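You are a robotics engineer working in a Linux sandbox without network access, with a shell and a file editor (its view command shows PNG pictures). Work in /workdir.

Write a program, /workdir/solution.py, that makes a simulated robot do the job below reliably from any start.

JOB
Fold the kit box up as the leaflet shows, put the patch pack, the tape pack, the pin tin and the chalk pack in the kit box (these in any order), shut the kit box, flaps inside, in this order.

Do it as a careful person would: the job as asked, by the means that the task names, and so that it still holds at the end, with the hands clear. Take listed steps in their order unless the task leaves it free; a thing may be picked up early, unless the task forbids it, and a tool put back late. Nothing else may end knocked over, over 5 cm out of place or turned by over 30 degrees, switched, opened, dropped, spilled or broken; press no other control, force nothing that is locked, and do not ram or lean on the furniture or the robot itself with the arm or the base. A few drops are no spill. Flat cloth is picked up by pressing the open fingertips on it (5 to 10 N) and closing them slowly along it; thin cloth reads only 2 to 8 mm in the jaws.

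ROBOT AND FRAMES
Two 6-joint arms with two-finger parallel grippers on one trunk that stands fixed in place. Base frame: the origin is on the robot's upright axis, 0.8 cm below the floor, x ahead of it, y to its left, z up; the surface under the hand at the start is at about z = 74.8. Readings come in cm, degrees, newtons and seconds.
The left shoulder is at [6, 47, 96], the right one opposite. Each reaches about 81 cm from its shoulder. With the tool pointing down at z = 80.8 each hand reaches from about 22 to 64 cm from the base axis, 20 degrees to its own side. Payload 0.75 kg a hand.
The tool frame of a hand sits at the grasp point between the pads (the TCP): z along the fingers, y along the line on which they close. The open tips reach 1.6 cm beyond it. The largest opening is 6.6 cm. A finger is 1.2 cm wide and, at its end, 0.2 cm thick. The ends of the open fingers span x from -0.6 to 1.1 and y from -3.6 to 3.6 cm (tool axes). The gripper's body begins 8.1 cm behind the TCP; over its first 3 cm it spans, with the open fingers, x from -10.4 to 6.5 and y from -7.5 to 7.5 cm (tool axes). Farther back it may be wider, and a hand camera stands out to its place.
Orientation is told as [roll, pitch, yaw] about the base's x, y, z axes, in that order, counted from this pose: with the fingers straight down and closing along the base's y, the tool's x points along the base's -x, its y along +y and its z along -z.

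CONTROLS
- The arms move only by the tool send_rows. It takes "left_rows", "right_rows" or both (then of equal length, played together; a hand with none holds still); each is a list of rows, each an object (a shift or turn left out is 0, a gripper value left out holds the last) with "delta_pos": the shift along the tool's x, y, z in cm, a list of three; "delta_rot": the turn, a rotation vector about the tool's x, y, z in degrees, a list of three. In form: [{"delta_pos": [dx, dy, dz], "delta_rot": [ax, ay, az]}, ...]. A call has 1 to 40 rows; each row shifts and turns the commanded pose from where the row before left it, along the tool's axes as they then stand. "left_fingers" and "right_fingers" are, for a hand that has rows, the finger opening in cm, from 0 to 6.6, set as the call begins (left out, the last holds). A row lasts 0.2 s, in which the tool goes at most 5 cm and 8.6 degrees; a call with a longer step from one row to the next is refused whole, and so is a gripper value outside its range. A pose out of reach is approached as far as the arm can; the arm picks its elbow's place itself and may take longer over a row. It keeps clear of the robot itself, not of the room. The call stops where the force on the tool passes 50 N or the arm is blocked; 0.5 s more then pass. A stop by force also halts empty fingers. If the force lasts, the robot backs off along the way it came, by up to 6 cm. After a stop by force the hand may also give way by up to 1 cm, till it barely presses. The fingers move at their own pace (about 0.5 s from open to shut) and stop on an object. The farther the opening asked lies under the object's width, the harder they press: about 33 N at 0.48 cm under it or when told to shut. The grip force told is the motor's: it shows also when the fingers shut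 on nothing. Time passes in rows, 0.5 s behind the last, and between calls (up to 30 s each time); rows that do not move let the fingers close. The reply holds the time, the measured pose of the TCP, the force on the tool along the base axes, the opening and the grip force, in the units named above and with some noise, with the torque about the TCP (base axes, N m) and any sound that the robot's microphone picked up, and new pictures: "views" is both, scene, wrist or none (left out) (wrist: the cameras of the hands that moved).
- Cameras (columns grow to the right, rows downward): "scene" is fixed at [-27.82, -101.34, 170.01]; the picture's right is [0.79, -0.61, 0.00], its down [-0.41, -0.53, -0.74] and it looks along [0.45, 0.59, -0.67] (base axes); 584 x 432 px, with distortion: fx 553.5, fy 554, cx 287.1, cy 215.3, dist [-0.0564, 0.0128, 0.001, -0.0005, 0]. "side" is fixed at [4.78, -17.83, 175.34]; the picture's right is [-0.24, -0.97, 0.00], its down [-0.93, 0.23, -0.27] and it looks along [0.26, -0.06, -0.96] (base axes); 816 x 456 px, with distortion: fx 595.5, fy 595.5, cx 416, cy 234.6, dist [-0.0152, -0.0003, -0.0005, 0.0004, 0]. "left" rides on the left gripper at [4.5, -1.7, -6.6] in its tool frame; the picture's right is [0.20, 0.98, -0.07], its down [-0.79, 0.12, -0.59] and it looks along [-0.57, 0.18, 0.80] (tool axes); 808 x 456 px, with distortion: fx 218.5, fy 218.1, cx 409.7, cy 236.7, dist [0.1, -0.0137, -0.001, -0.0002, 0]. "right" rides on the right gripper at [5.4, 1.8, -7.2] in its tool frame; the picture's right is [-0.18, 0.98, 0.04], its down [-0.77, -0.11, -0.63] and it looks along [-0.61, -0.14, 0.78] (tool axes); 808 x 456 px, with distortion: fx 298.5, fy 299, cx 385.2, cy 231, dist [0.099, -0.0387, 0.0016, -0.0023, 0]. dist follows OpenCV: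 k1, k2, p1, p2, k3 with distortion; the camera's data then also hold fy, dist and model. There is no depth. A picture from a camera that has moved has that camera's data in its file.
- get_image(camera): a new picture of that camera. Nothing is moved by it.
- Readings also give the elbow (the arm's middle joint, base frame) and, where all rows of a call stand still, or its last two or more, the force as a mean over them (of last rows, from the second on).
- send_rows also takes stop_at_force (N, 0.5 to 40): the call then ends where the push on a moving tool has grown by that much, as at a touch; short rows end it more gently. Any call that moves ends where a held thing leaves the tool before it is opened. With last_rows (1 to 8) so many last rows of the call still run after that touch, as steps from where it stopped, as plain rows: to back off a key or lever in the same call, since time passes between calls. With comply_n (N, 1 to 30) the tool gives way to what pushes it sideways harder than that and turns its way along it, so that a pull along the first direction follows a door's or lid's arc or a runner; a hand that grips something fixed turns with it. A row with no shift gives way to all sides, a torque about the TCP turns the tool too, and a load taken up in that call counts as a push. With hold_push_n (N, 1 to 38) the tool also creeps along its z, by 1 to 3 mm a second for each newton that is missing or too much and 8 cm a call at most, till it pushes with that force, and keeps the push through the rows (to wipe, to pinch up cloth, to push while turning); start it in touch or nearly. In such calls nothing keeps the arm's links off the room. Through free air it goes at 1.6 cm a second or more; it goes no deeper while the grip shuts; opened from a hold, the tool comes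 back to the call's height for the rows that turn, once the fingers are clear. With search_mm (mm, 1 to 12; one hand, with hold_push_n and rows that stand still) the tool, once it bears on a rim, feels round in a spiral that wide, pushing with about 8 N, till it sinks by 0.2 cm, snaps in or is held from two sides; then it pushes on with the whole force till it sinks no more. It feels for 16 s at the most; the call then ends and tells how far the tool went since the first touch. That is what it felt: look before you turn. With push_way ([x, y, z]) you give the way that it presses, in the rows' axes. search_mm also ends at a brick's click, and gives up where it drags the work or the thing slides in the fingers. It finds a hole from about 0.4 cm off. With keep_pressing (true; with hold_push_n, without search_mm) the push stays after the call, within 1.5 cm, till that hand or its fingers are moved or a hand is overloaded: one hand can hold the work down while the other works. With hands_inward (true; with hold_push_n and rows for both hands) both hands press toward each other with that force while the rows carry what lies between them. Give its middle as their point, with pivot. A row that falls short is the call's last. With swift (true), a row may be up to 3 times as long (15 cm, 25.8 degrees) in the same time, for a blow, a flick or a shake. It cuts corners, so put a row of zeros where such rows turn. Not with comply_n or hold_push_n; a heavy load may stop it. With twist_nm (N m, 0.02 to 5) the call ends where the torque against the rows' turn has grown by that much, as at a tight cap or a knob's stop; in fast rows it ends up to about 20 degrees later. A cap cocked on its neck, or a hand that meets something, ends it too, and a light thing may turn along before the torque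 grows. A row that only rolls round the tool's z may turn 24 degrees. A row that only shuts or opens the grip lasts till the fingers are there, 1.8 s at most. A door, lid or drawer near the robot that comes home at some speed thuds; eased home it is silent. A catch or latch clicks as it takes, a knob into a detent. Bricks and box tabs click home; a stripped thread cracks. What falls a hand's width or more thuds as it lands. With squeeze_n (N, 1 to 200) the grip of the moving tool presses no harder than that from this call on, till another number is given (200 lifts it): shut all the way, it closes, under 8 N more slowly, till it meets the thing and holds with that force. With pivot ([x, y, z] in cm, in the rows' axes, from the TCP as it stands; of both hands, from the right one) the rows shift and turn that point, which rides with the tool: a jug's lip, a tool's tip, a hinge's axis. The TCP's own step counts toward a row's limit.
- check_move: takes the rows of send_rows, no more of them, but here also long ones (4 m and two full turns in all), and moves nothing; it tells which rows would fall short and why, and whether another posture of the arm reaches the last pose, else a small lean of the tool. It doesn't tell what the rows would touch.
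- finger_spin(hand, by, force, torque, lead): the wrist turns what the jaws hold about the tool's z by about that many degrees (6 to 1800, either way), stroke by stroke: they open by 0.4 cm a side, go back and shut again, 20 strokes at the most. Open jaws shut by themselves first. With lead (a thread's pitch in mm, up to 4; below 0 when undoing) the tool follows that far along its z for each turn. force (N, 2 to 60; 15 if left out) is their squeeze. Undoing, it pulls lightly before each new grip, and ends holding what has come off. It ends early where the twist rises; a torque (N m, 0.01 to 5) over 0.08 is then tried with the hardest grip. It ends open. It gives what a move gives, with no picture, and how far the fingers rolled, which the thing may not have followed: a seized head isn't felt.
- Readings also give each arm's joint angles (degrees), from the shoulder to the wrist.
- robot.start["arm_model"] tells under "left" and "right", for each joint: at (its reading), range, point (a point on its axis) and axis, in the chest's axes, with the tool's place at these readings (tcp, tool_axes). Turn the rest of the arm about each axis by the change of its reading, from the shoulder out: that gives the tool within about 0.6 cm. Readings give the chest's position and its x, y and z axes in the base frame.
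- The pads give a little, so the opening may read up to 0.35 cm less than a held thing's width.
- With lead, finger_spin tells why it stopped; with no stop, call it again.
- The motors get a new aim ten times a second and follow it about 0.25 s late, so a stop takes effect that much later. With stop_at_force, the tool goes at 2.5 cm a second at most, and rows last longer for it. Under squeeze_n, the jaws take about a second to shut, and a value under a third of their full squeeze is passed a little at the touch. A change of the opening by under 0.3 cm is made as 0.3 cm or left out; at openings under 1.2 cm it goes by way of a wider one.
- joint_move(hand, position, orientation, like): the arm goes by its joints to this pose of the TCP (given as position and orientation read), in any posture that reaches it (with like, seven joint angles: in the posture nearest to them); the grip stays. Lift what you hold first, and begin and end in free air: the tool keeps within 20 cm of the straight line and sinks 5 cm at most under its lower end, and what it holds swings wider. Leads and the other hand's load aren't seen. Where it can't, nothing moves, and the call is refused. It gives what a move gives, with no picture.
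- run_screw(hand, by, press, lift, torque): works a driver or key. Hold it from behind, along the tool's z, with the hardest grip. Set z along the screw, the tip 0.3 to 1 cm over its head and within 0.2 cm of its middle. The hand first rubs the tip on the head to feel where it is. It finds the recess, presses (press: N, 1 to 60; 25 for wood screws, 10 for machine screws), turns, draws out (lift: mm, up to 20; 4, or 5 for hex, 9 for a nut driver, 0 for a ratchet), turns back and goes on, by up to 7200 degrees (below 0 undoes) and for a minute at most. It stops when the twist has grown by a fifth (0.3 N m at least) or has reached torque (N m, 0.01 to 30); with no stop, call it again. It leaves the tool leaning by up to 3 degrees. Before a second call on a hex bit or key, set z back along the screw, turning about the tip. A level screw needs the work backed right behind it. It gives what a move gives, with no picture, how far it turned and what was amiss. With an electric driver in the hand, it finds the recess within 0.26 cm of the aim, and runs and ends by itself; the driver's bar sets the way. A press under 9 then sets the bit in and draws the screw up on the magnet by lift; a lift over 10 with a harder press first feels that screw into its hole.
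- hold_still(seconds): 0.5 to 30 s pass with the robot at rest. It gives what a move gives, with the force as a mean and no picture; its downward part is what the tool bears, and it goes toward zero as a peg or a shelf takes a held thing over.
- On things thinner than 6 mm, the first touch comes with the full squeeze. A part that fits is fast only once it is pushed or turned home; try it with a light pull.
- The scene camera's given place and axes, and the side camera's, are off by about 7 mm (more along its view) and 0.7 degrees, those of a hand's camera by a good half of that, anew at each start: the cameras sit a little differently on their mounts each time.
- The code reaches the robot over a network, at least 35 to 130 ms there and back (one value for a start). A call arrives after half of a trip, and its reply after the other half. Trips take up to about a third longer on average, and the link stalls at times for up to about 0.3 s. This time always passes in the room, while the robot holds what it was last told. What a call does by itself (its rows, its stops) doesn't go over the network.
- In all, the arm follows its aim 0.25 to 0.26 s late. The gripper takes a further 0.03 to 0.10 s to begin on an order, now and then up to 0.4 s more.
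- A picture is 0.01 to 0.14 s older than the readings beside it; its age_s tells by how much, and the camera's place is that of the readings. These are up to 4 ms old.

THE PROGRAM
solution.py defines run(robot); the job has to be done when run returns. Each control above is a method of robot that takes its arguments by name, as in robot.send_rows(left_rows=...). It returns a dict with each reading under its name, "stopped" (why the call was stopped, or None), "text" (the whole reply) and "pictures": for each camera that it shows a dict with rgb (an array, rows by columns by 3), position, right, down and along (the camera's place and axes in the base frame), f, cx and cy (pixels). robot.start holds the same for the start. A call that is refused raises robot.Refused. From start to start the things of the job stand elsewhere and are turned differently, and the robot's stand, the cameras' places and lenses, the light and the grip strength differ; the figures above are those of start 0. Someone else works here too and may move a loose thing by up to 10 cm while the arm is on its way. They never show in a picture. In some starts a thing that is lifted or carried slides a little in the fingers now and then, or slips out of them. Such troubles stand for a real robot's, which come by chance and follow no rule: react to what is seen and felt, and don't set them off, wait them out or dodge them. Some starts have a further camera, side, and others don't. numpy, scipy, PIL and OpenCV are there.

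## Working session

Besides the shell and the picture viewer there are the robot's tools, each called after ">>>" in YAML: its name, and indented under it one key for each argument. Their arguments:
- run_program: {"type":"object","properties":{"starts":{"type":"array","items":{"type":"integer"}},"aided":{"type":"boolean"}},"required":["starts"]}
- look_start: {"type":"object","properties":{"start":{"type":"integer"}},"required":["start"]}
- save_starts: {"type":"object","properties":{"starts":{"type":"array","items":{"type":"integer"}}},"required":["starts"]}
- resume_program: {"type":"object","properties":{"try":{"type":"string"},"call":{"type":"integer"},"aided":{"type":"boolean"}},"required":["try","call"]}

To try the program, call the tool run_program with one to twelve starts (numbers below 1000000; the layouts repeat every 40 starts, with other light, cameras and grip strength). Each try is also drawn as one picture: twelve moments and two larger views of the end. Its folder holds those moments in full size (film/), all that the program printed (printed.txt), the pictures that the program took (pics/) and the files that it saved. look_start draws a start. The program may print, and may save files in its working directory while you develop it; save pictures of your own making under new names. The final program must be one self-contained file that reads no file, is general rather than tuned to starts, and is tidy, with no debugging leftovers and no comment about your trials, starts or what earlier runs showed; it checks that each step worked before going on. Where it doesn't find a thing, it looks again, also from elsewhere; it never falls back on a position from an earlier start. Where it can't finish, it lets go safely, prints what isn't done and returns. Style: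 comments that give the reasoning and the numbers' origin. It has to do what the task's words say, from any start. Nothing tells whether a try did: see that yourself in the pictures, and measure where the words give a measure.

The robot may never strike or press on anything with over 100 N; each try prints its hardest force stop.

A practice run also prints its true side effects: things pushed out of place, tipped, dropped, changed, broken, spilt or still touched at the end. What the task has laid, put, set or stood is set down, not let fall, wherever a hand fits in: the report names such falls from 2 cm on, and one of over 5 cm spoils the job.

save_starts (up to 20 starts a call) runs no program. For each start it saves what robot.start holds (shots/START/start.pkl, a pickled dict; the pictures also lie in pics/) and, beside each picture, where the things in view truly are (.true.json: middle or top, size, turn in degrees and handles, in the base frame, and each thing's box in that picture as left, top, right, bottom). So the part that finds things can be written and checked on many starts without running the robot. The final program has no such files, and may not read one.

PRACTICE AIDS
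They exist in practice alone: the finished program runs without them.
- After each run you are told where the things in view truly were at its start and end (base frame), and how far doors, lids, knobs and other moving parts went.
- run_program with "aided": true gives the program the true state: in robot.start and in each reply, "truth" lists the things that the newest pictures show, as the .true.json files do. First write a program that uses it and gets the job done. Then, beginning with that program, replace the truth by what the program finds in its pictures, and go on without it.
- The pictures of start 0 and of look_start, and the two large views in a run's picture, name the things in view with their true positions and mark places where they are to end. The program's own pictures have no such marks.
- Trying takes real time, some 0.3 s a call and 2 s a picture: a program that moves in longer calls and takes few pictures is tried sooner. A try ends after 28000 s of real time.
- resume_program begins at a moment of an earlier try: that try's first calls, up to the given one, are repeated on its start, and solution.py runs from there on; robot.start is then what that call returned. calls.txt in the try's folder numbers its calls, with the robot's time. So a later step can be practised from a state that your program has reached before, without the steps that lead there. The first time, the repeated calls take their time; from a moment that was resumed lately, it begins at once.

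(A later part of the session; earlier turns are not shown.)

>>> run_program:
  starts: [21]
  aided: true

```text
start 21: the program ran to its end; ended at 32 s after 99 calls; force stops 0; side effects: none; picture: runs/043_start21/film.png
truly, at the start (base frame, cm): kit box middle [38.5, -10.6, 73.6], turned 170.0 degrees; patch pack middle [35.7, 28.8, 74.5], turned 119.0 degrees; kit box inside top [38.5, -10.7, 73.7], turned 170.0 degrees; tape pack middle [48.7, 17.7, 74.3], turned -111.0 degrees; pin tin middle [60.0, 18.8, 74.4], turned 78.0 degrees; chalk pack middle [56.2, 28.8, 74.4], turned -41.0 degrees; kit box right side middle [27.4, -8.5, 73.6], turned to -0.0 degrees (shut 90.0, open 0.0); kit box front wall middle [40.5, 0.1, 73.6], turned to -0.0 degrees (shut 90.0, open 0.0); kit box right front ear middle [29.4, 2.0, 73.6], turned to -0.0 degrees (shut 90.0, open 0.0); kit box wall top middle [41.0, 3.0, 73.6], turned to -0.0 degrees (shut 90.0, open 0.0); kit box inner wall middle [41.6, 5.9, 73.6], turned to -0.0 degrees (shut 90.0, open 0.0); kit box back wall middle [36.6, -21.2, 73.6], turned to -0.0 degrees (shut 90.0, open 0.0); kit box right back ear middle [25.5, -19.1, 73.6], turned to 0.0 degrees (shut 90.0, open 0.0); kit box left side middle [49.7, -12.6, 73.6], turned to -0.0 degrees (shut 90.0, open 0.0); side wall middle [50.2, 37.9, 79.5], turned -90.0 degrees; kit box left front ear middle [51.6, -2.0, 73.6], turned to -0.0 degrees (shut 90.0, open 0.0)
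truly, at the end (base frame, cm): kit box middle [38.5, -10.6, 73.6], turned 170.0 degrees; patch pack middle [35.7, 28.8, 74.5], turned 119.0 degrees; kit box inside top [38.5, -10.7, 73.7], turned 170.0 degrees; tape pack middle [48.7, 17.7, 74.3], turned -111.0 degrees; pin tin middle [60.0, 18.8, 74.4], turned 78.0 degrees; chalk pack middle [56.2, 28.8, 74.4], turned -41.0 degrees; kit box right front ear middle [29.4, 2.0, 73.6], turned to -0.0 degrees (shut 90.0, open 0.0); kit box right side middle [27.4, -8.5, 73.6], turned to -0.0 degrees (shut 90.0, open 0.0); kit box front wall middle [40.5, 0.1, 73.6], turned to -0.0 degrees (shut 90.0, open 0.0); kit box wall top middle [41.0, 3.0, 73.6], turned to -0.0 degrees (shut 90.0, open 0.0); kit box inner wall middle [41.6, 5.9, 73.6], turned to -0.0 degrees (shut 90.0, open 0.0); kit box lid middle [34.8, -31.4, 73.6], turned to 0.0 degrees (shut 90.0, open 0.0); kit box right lid wing middle [24.6, -29.8, 73.6], turned to 0.0 degrees (shut 90.0, open 0.0); kit box lid flap middle [33.0, -41.0, 73.6], turned to 0.0 degrees (shut 90.0, open 0.0); kit box back wall middle [36.6, -21.2, 73.6], turned to -0.0 degrees (shut 90.0, open 0.0); kit box right back ear middle [25.5, -19.1, 73.6], turned to 0.0 degrees (shut 90.0, open 0.0)
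truly, parts that move: kit box right side turns from 90 (shut) to 0 (open) degrees: -0 at the start, -0 to -0 on the way, -0 at the end; kit box front wall turns from 90 (shut) to 0 (open) degrees: -0 at the start, -0 to -0 on the way, -0 at the end; kit box right front ear turns from 90 (shut) to 0 (open) degrees: -0 at the start, -0 to -0 on the way, -0 at the end; kit box wall top turns from 90 (shut) to 0 (open) degrees: -0 at the start, -0 to -0 on the way, -0 at the end; kit box inner wall turns from 90 (shut) to 0 (open) degrees: -0 at the start, -0 to -0 on the way, -0 at the end; kit box back wall turns from 90 (shut) to 0 (open) degrees: -0 at the start, -0 to -0 on the way, -0 at the end; kit box right back ear turns from 90 (shut) to 0 (open) degrees: 0 at the start, 0 to 0 on the way, 0 at the end; kit box left side turns from 90 (shut) to 0 (open) degrees: -0 at the start, -0 to -0 on the way, -0 at the end
[ 29.90860901  40.09133056 100.25004524]
[ 30.15452289 -30.01266128 100.42045232]
t: 6.8
left_position: [29.89, 40.11, 101.9]
left_orientation: [-0.3, -0.3, -0.2]
left_wrist_force: [-0.2, -0.2, 0.7]
left_moment: [-0.05, -0.08, 0.0]
left_opening: 6.59
left_gripper_force: 0.0
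left_joint angles: [15.9, -20.5, 0.0, 118.8, 0.2, 81.4, 15.6]
left_elbow: [1.19, 48.39, 126.23]
right_position: [30.12, -30.03, 102.07]
right_orientation: [0.6, -1.2, 0.1]
right_wrist_force: [0.8, 0.0, 0.9]
right_moment: [0.09, -0.03, 0.0]
right_opening: 6.59
right_gripper_force: 0.1
right_joint angles: [35.2, -12.4, 0.0, 111.1, -0.2, 80.0, 35.1]
right_elbow: [5.52, -47.4, 126.61]
chest position: [0.01, 0.0, 96.01]
chest axes: [[1.0, 0.0, 0.0], [0.0, 1.0, 0.0], [0.0, 0.0, 1.0]]
12.393874645233154
right hand would fall short: row 19, 20, 21, 22, 23, 24, 25, 26, 27, 28, 29, 30, 31, 32, 33, 34, 35, 36, 37, 38, 39 (row 19: the arm would meet the robot's body; short by 0.4 cm and 0.0 degrees; no clear posture reaches the last pose from here)
```

```bash
cd /workdir; ls; ls src dev; wc -l src/*.py dev/*.py | tail -60
```

```text
__pycache__
dev
pics
runs
shots
solution.py
src
start0
dev:
a3.py
a4.py
a5.py
a6.py
a7.py
a8.py
a9.py
cal.pkl
cam0.py
dry.py
e1.py
e10.py
e11.py
e12.py
e13.py
e14.py
e15.py
e16.py
e17.py
e18.py
e19.py
e2.py
e20.py
e21.py
e22.py
e23.py
e24.py
e25.py
e26.py
e27.py
e28.py
e29.py
e3.py
e30.py
e31.py
e32.py
e4.py
e5.py
e6.py
e7.py
e8.py
e9.py
kin0.py
l0.py
lib0.py
mk.sh
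mont.py
mot0.py
plot.py
top.py
vis0.py

src:
p1.py
p2.py
   366 src/p1.py
   132 src/p2.py
    23 dev/a3.py
    34 dev/a4.py
    28 dev/a5.py
    28 dev/a6.py
    28 dev/a7.py
    26 dev/a8.py
    11 dev/a9.py
     8 dev/cam0.py
    35 dev/dry.py
    30 dev/e1.py
    17 dev/e10.py
    23 dev/e11.py
    32 dev/e12.py
    43 dev/e13.py
    10 dev/e14.py
     7 dev/e15.py
    12 dev/e16.py
     6 dev/e17.py
     6 dev/e18.py
    24 dev/e19.py
    23 dev/e2.py
    10 dev/e20.py
    12 dev/e21.py
    13 dev/e22.py
    18 dev/e23.py
    10 dev/e24.py
    14 dev/e25.py
    27 dev/e26.py
    25 dev/e27.py
    18 dev/e28.py
    35 dev/e29.py
    24 dev/e3.py
    28 dev/e30.py
    23 dev/e31.py
    13 dev/e32.py
    15 dev/e4.py
    13 dev/e5.py
    20 dev/e6.py
    15 dev/e7.py
    16 dev/e8.py
    23 dev/e9.py
    30 dev/kin0.py
   322 dev/l0.py
    61 dev/lib0.py
    13 dev/mont.py
   198 dev/mot0.py
    19 dev/plot.py
    17 dev/top.py
    25 dev/vis0.py
  2009 total
```

```bash
cd /workdir; cat src/p1.py
```

```text
"""Fold the kit box, pack the four things and shut the lid with its flaps inside.

Lengths are in cm, angles in degrees (joint vectors in radians), forces in N.
A pose is (point, axes); a hand's point lies midway between its fingertips.

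The box frame has its origin on the table under the middle of the floor panel,
Y towards the front wall and X towards the side wall that is farther from the robot.

Three properties of the card shape every step:
  * A crease keeps about 0.6 of the largest angle it was held at, so a panel that
    has to stand upright is bent to about 150 degrees first.
  * Card edges stick on the fingers (friction about 1.3), so a finger follows the
    arc of the panel that it moves and is never meant to slide on it.
  * The blank slides under a fraction of a newton, so a finger always holds it down.
"""
from collections import namedtuple
from itertools import product

import cv2
import numpy as np
from scipy import ndimage
from scipy.spatial.transform import Rotation

HANDS = ("left", "right")
EX, EY, UP = np.eye(3)
OPEN = 6.6


class Setback(Exception):
    """A step did not go as it should; it can be tried again after a new look."""


# ---------------------------------------------------------------- geometry

def cos(degrees):
    return np.cos(np.radians(degrees))


def sin(degrees):
    return np.sin(np.radians(degrees))


def norm(v):
    return np.linalg.norm(v, axis=-1)


def unit(v):
    v = np.asarray(v, float)
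    return v / (norm(v)[..., None] + 1e-12)


def other(hand):
    return HANDS[hand == "left"]


def about(index, radians):
    """Rotation matrices about the x, y or z axis (index 0, 1, 2), for any array of angles."""
    i, j = (index + 1) % 3, (index + 2) % 3
    R = np.zeros(np.shape(radians) + (3, 3))
    R[..., index, index] = 1
    R[..., i, i] = R[..., j, j] = np.cos(radians)
    R[..., j, i] = np.sin(radians)
    R[..., i, j] = -R[..., j, i]
    return R


def turn(axis, degrees):
    return cv2.Rodrigues(np.radians(degrees) * np.asarray(axis, float))[0]


def frame(z, y):
    """Tool axes with the fingers along z, closing as nearly as possible along y."""
    z = unit(z)
    y = unit(y - z * np.dot(y, z))
    return np.column_stack([np.cross(y, z), y, z])


def turn_between(a, b):
    """Rotation vector from pose a to pose b, in a's axes and in degrees."""
    return np.degrees(Rotation.from_matrix(a[1].T @ b[1]).as_rotvec())


def blend(a, b, t):
    return a[0] + (b[0] - a[0]) * t, a[1] @ turn(turn_between(a, b), t)


def steps_between(a, b, shift, degrees):
    return max(1, int(np.ceil(max(norm(b[0] - a[0]) / shift, norm(turn_between(a, b)) / degrees))))


def shifted(pose, by):
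    return pose[0] + by, pose[1]


def wrapped(degrees, period=360):
    return (degrees + period / 2) % period - period / 2


# ---------------------------------------------------------------- the arms

# Link geometry, as robot.start["arm_model"] gives it.
SHOULDER = {"left": np.array([6.0, 47.0, 96.0]), "right": np.array([6.0, -47.0, 96.0])}
UPPER_ARM, FOREARM, WRIST_TO_TIP, TCP_TO_TIP = 30.585, 30.0, 21.63, 1.65
UPPER_ARM_CRANK = np.radians(11.23)
FLANGE = np.array([[0, 0, 1.0], [0, 1, 0], [-1, 0, 0]])
POINTING_DOWN = np.diag([-1.0, 1.0, -1.0])
READING_SIGN = {"left": np.array([-1, 1, 1, -1, 1, -1]), "right": np.ones(6)}

# Working range of the joints: a little inside their limits, and with the wrist bent
# by 12 degrees or more, since its two rolls swing wildly when it is straight.
JOINT_LOW = np.array([-100, -95, 5, -110, 12, -172])
JOINT_HIGH = np.array([100, 68, 165, 110, 123, 172])

# How far each joint trails its command, identified from commanded against read angles:
# degrees per N m of outer load, degrees per N m of own weight, and the friction band.
JOINT_GIVE = np.array([0.8, 0.15, 0.12, 0.85, 0.32, 3.5])
JOINT_SAG = np.array([0, -0.152, -0.114, -0.75, -0.3, 0])
JOINT_BAND = np.array([0.1, 0.166, 0.38, 0.18, 0.23, 0.2])
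JOINT_BAND_PER_LOAD = np.array([0, 0.094, 0, 0, 0, 0])

# Spheres (x, y, z, radius; tool axes, from the fingertips) that cover the gripper's body:
# finger rail, bracket on the -x side, camera on the +x side, motor and wrist.
BODY = np.array([
    (0, 5.5, -11.5, 2.2), (0, -5.5, -11.5, 2.2), (0, 2.2, -12, 2.7), (0, -2.2, -12, 2.7),
    (-8.7, 0, -13.3, 2.9), (-5, 0, -14, 2.3), (5, 1.4, -8.8, 1.5), (5, -1.4, -8.8, 1.5),
    (3, 0, -11.5, 2.0), (0, 0, -16.5, 3.2), (0, 0, -21.6, 3.6)])


def hand_spheres(opening):
    """BODY followed by spheres along the two tapered fingers."""
    fingers = [(0, side * (opening / 2 + out), z, radius) for side in (1, -1)
               for out, z, radius in ((0.9, -8, 1.9), (0.7, -5, 1.7), (0.3, -2, 0.9))]
    return np.vstack([BODY, fingers])


def carried_by(pose, points):
    """Points given in the axes of a pose (or of an array of poses), in the outer frame."""
    return pose[0][..., None, :] + points[..., :3] @ np.swapaxes(pose[1], -1, -2)


def chain(hand, q):
    """The hand's pose, and a point on each joint's axis with that axis."""
    waist = about(2, q[0])
    elbow = SHOULDER[hand] + (waist @ about(1, q[1] + UPPER_ARM_CRANK))[:, 2] * UPPER_ARM
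    forearm = waist @ about(1, q[1] + q[2] - np.pi / 2)
    wrist = elbow + forearm[:, 0] * FOREARM
    rolled = forearm @ about(0, q[3])
    axes = rolled @ about(1, q[4]) @ about(0, q[5]) @ FLANGE
    points = np.array([SHOULDER[hand], SHOULDER[hand], elbow, wrist, wrist, wrist])
    lines = np.array([UP, waist[:, 1], waist[:, 1], forearm[:, 0], rolled[:, 1], axes[:, 2]])
    return (wrist + axes[:, 2] * WRIST_TO_TIP, axes), points, lines


def forward(hand, q):
    return chain(hand, q)[0]


def inverse(hand, pose):
    """Joint angles for a pose (or an array of poses), and the room left in cm.

    The room is negative out of reach; 4 degrees to a joint's limit count as 1 cm.
    """
    point, axes = pose
    wrist = point - axes[..., 2] * WRIST_TO_TIP - SHOULDER[hand]
    out, span = norm(wrist[..., :2]), norm(wrist)
    waist = np.arctan2(wrist[..., 1], wrist[..., 0])
    corner = (UPPER_ARM ** 2 + span ** 2 - FOREARM ** 2) / (2 * UPPER_ARM * span)
    lean = np.arctan2(out, wrist[..., 2]) - np.arccos(np.clip(corner, -1, 1))
    dip = np.arctan2(UPPER_ARM * np.cos(lean) - wrist[..., 2], out - UPPER_ARM * np.sin(lean))
    M = about(1, -dip) @ about(2, -waist) @ axes @ FLANGE.T
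    shoulder = lean - UPPER_ARM_CRANK
    q = np.stack([waist, shoulder, dip - shoulder + np.pi / 2,
                  np.arctan2(M[..., 1, 0], -M[..., 2, 0]), np.arccos(np.clip(M[..., 0, 0], -1, 1)),
                  np.arctan2(M[..., 0, 1], M[..., 0, 2])], axis=-1)
    to_limits = np.minimum(np.degrees(q) - JOINT_LOW, JOINT_HIGH - np.degrees(q)).min(axis=-1)
    return q, np.minimum(to_limits / 4, UPPER_ARM + FOREARM - 0.6 - span)


def weight_torques(pose, points, lines):
    """Torque (N m) of the arm's own weight about each joint, from three lumped masses."""
    lumps = ((1, 0.8, 0.3 * points[1] + 0.7 * points[2]),
             (2, 0.75, 0.4 * points[2] + 0.6 * points[3]),
             (5, 0.75, points[3] + pose[1] @ [-1, 0, 8]))
    torques = np.zeros(6)
    for last, mass, centre in lumps:
        torques[:last + 1] += force_torques(centre, -UP * mass * 9.81, points, lines)[:last + 1]
    return torques


def force_torques(at, force, points, lines):
    return np.sum(np.cross((at - points) / 100, force) * lines, axis=1)


def read_pose(reply, hand):
    axes = Rotation.from_euler("xyz", reply[hand + "_orientation"], degrees=True).as_matrix()
    axes = axes @ POINTING_DOWN
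    return reply[hand + "_position"] + axes[:, 2] * TCP_TO_TIP, axes


class Arm:
    """One arm's calibration, and the command that makes its soft joints end up at their aim."""

    def __init__(self, hand, reply):
        self.hand = hand
        self.offset = np.zeros(6)            # true joint angles minus read ones
        self.sent = read_pose(reply, hand)   # the pose that the robot was last told
        self.q = inverse(hand, self.sent)[0]  # the joint readings aimed at
        self.way = np.zeros(6)               # direction in which each joint last moved
        self.trim = np.zeros(6)              # degrees added after a look at the readings
        self.force = np.zeros(3)             # force that the fingertips are to exert

    def pose(self):
        return forward(self.hand, self.q + self.offset)

    def solve(self, pose):
        q, room = inverse(self.hand, pose)
        if room < -0.5:
            raise Setback(f"a pose is out of the {self.hand} hand's reach")
        return q - self.offset

    def command_for(self, q):
        """Aim at q and return the pose to send: q plus sag, friction band and load."""
        change = np.degrees(q - self.q)
        self.q = q
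        self.way = np.clip(self.way + change / 0.1, -1, 1)
        self.trim *= np.exp(-np.abs(change).max() / 15)
        pose, points, lines = chain(self.hand, q)
        weight = weight_torques(pose, points, lines)
        lag = (JOINT_SAG * weight + self.way * (JOINT_BAND + JOINT_BAND_PER_LOAD * np.abs(weight))
               + JOINT_GIVE * force_torques(pose[0], self.force, points, lines) + self.trim)
        return forward(self.hand, q + np.radians(lag))


class Drive:
    """Moves both hands through true poses, and keeps the latest readings."""

    def __init__(self, robot):
        self.robot = robot
        self.reply = robot.start
        self.arms = {hand: Arm(hand, robot.start) for hand in HANDS}
        self.clicks = 0

    def aim(self, hand):
        return self.arms[hand].pose()

    def joints(self, hand):
        return inverse(hand, read_pose(self.reply, hand))[0]

    def at(self, hand):
        return forward(hand, self.joints(hand) + self.arms[hand].offset)

    def opening(self, hand):
        return self.reply[hand + "_opening"]

    def push(self, hand):
        return self.reply[hand + "_wrist_force"][2]

    def take(self, reply):
        self.reply = reply
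        self.clicks += sum(line.count("click") for line in reply["text"].split("\n")
                           if line.startswith("heard"))

    def wait(self, seconds):
        self.take(self.robot.hold_still(seconds=seconds))

    def play(self, tracks, **options):
        """Run joint tracks of equal length, cut into rows of legal size and calls of 40."""
        rows = {hand: [] for hand in tracks}
        for qs in zip(*tracks.values()):
            legs = {hand: (self.arms[hand].sent, self.arms[hand].command_for(q))
                    for hand, q in zip(tracks, qs)}
            count = max(steps_between(a, b, 4.5, 8.4) for a, b in legs.values())
            for hand, (a, b) in legs.items():
                poses = [blend(a, b, i / count) for i in range(count + 1)]
                rows[hand] += [{"delta_pos": (p[1].T @ (n[0] - p[0])).tolist(),
                                "delta_rot": turn_between(p, n).tolist()}
                               for p, n in zip(poses, poses[1:])]
                self.arms[hand].sent = b
        for first in range(0, max(map(len, rows.values())), 40):
            part = {hand + "_rows": rows[hand][first:first + 40] for hand in tracks}
            self.take(self.robot.send_rows(**part, **options))
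            if self.reply["stopped"]:
                for hand in tracks:
                    self.start_from_readings(hand)
                raise Setback(f"the move was stopped ({self.reply['stopped']})")

    def start_from_readings(self, hand):
        """After a stop the robot holds the pose that it has got to."""
        arm = self.arms[hand]
        arm.force, arm.way, arm.trim = np.zeros(3), np.zeros(6), np.zeros(6)
        arm.q = self.joints(hand)
        arm.sent = arm.command_for(arm.q)

    def move_both(self, paths, step=2.5, degrees=6.5, still=0, **options):
        """Go straight through lists of poses, at most step cm and so many degrees a row."""
        paths = {hand: [self.aim(hand)] + path for hand, path in paths.items()}
        tracks = {hand: [] for hand in paths}
        for legs in zip(*(zip(path, path[1:]) for path in paths.values())):
            count = max(steps_between(a, b, step, degrees) for a, b in legs)
            for hand, (a, b) in zip(paths, legs):
                tracks[hand] += [self.arms[hand].solve(blend(a, b, (i + 1) / count))
                                 for i in range(count)]
        self.play({hand: track + track[-1:] * still for hand, track in tracks.items()}, **options)

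    def move(self, hand, *poses, fingers=None, **options):
        if fingers is not None:
            options[hand + "_fingers"] = float(np.clip(fingers, 0, OPEN))
        self.move_both({hand: list(poses) or [self.aim(hand)]}, **options)

    def rise(self, hand, height, **options):
        """Take the load off the fingertips, then go straight up as far as the arm reaches."""
        self.arms[hand].force = np.zeros(3)
        poses = [shifted(self.aim(hand), UP * h) for h in np.linspace(0, height, 5)]
        self.move(hand, *[p for p in poses if inverse(hand, p)[1] > -0.5], step=4, **options)

    def settle(self, hand):
        """In free air, trim away what the lag model has missed (down to about 1 mm)."""
        arm = self.arms[hand]
        for _ in range(3):
            miss = norm(self.at(hand)[0] - arm.pose()[0])
            if miss < 0.1:
                return
            if miss > 1.2:
                raise Setback(f"the {hand} hand is held {miss:.1f} cm off its aim")
            error = np.degrees(arm.q - self.joints(hand))
            reverses = (error * arm.way < 0) & (np.abs(error) > 0.12)
            arm.way[reverses] = np.sign(error[reverses])
            arm.trim += 0.7 * error
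            self.move(hand)

    def keep_push(self, hand, newtons):
        """Correct the downward push of the next move by what the last reading lacks."""
        force = self.arms[hand].force
        force[2] = np.clip(force[2] - 0.7 * (newtons - self.push(hand)), -2 * newtons, 0)

    def press(self, hand, pose, newtons):
        """From just above a surface: line up, touch down and bear on it."""
        self.move(hand, shifted(pose, UP * 0.7))
        self.settle(hand)
        self.move(hand, pose, step=0.35)
        self.arms[hand].force = -UP * 0.7 * newtons
        for _ in range(4):
            self.move(hand)
            if self.push(hand) > 0.85 * newtons:
                return
            self.keep_push(hand, newtons)
        if self.push(hand) < 0.5 * newtons:
            raise Setback(f"the {hand} hand found nothing to press on")

    def resend(self, hand):
        """Rows are relative, so tell the robot the absolute pose again whenever it is safe."""
        arm = self.arms[hand]
        point, axes = arm.sent
        angles = Rotation.from_matrix(axes @ POINTING_DOWN).as_euler("xyz", degrees=True)
        posture = np.insert(np.degrees(arm.q) * READING_SIGN[hand], 2, 0)
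        try:
            self.take(self.robot.joint_move(
                hand=hand, position=(point - axes[:, 2] * TCP_TO_TIP).tolist(),
                orientation=angles.tolist(), like=posture.tolist()))
        except self.robot.Refused:
            pass
        if norm(self.at(hand)[0] - arm.pose()[0]) > 1.5:
            self.start_from_readings(hand)
            raise Setback(f"the {hand} hand did not get where it was sent")
```

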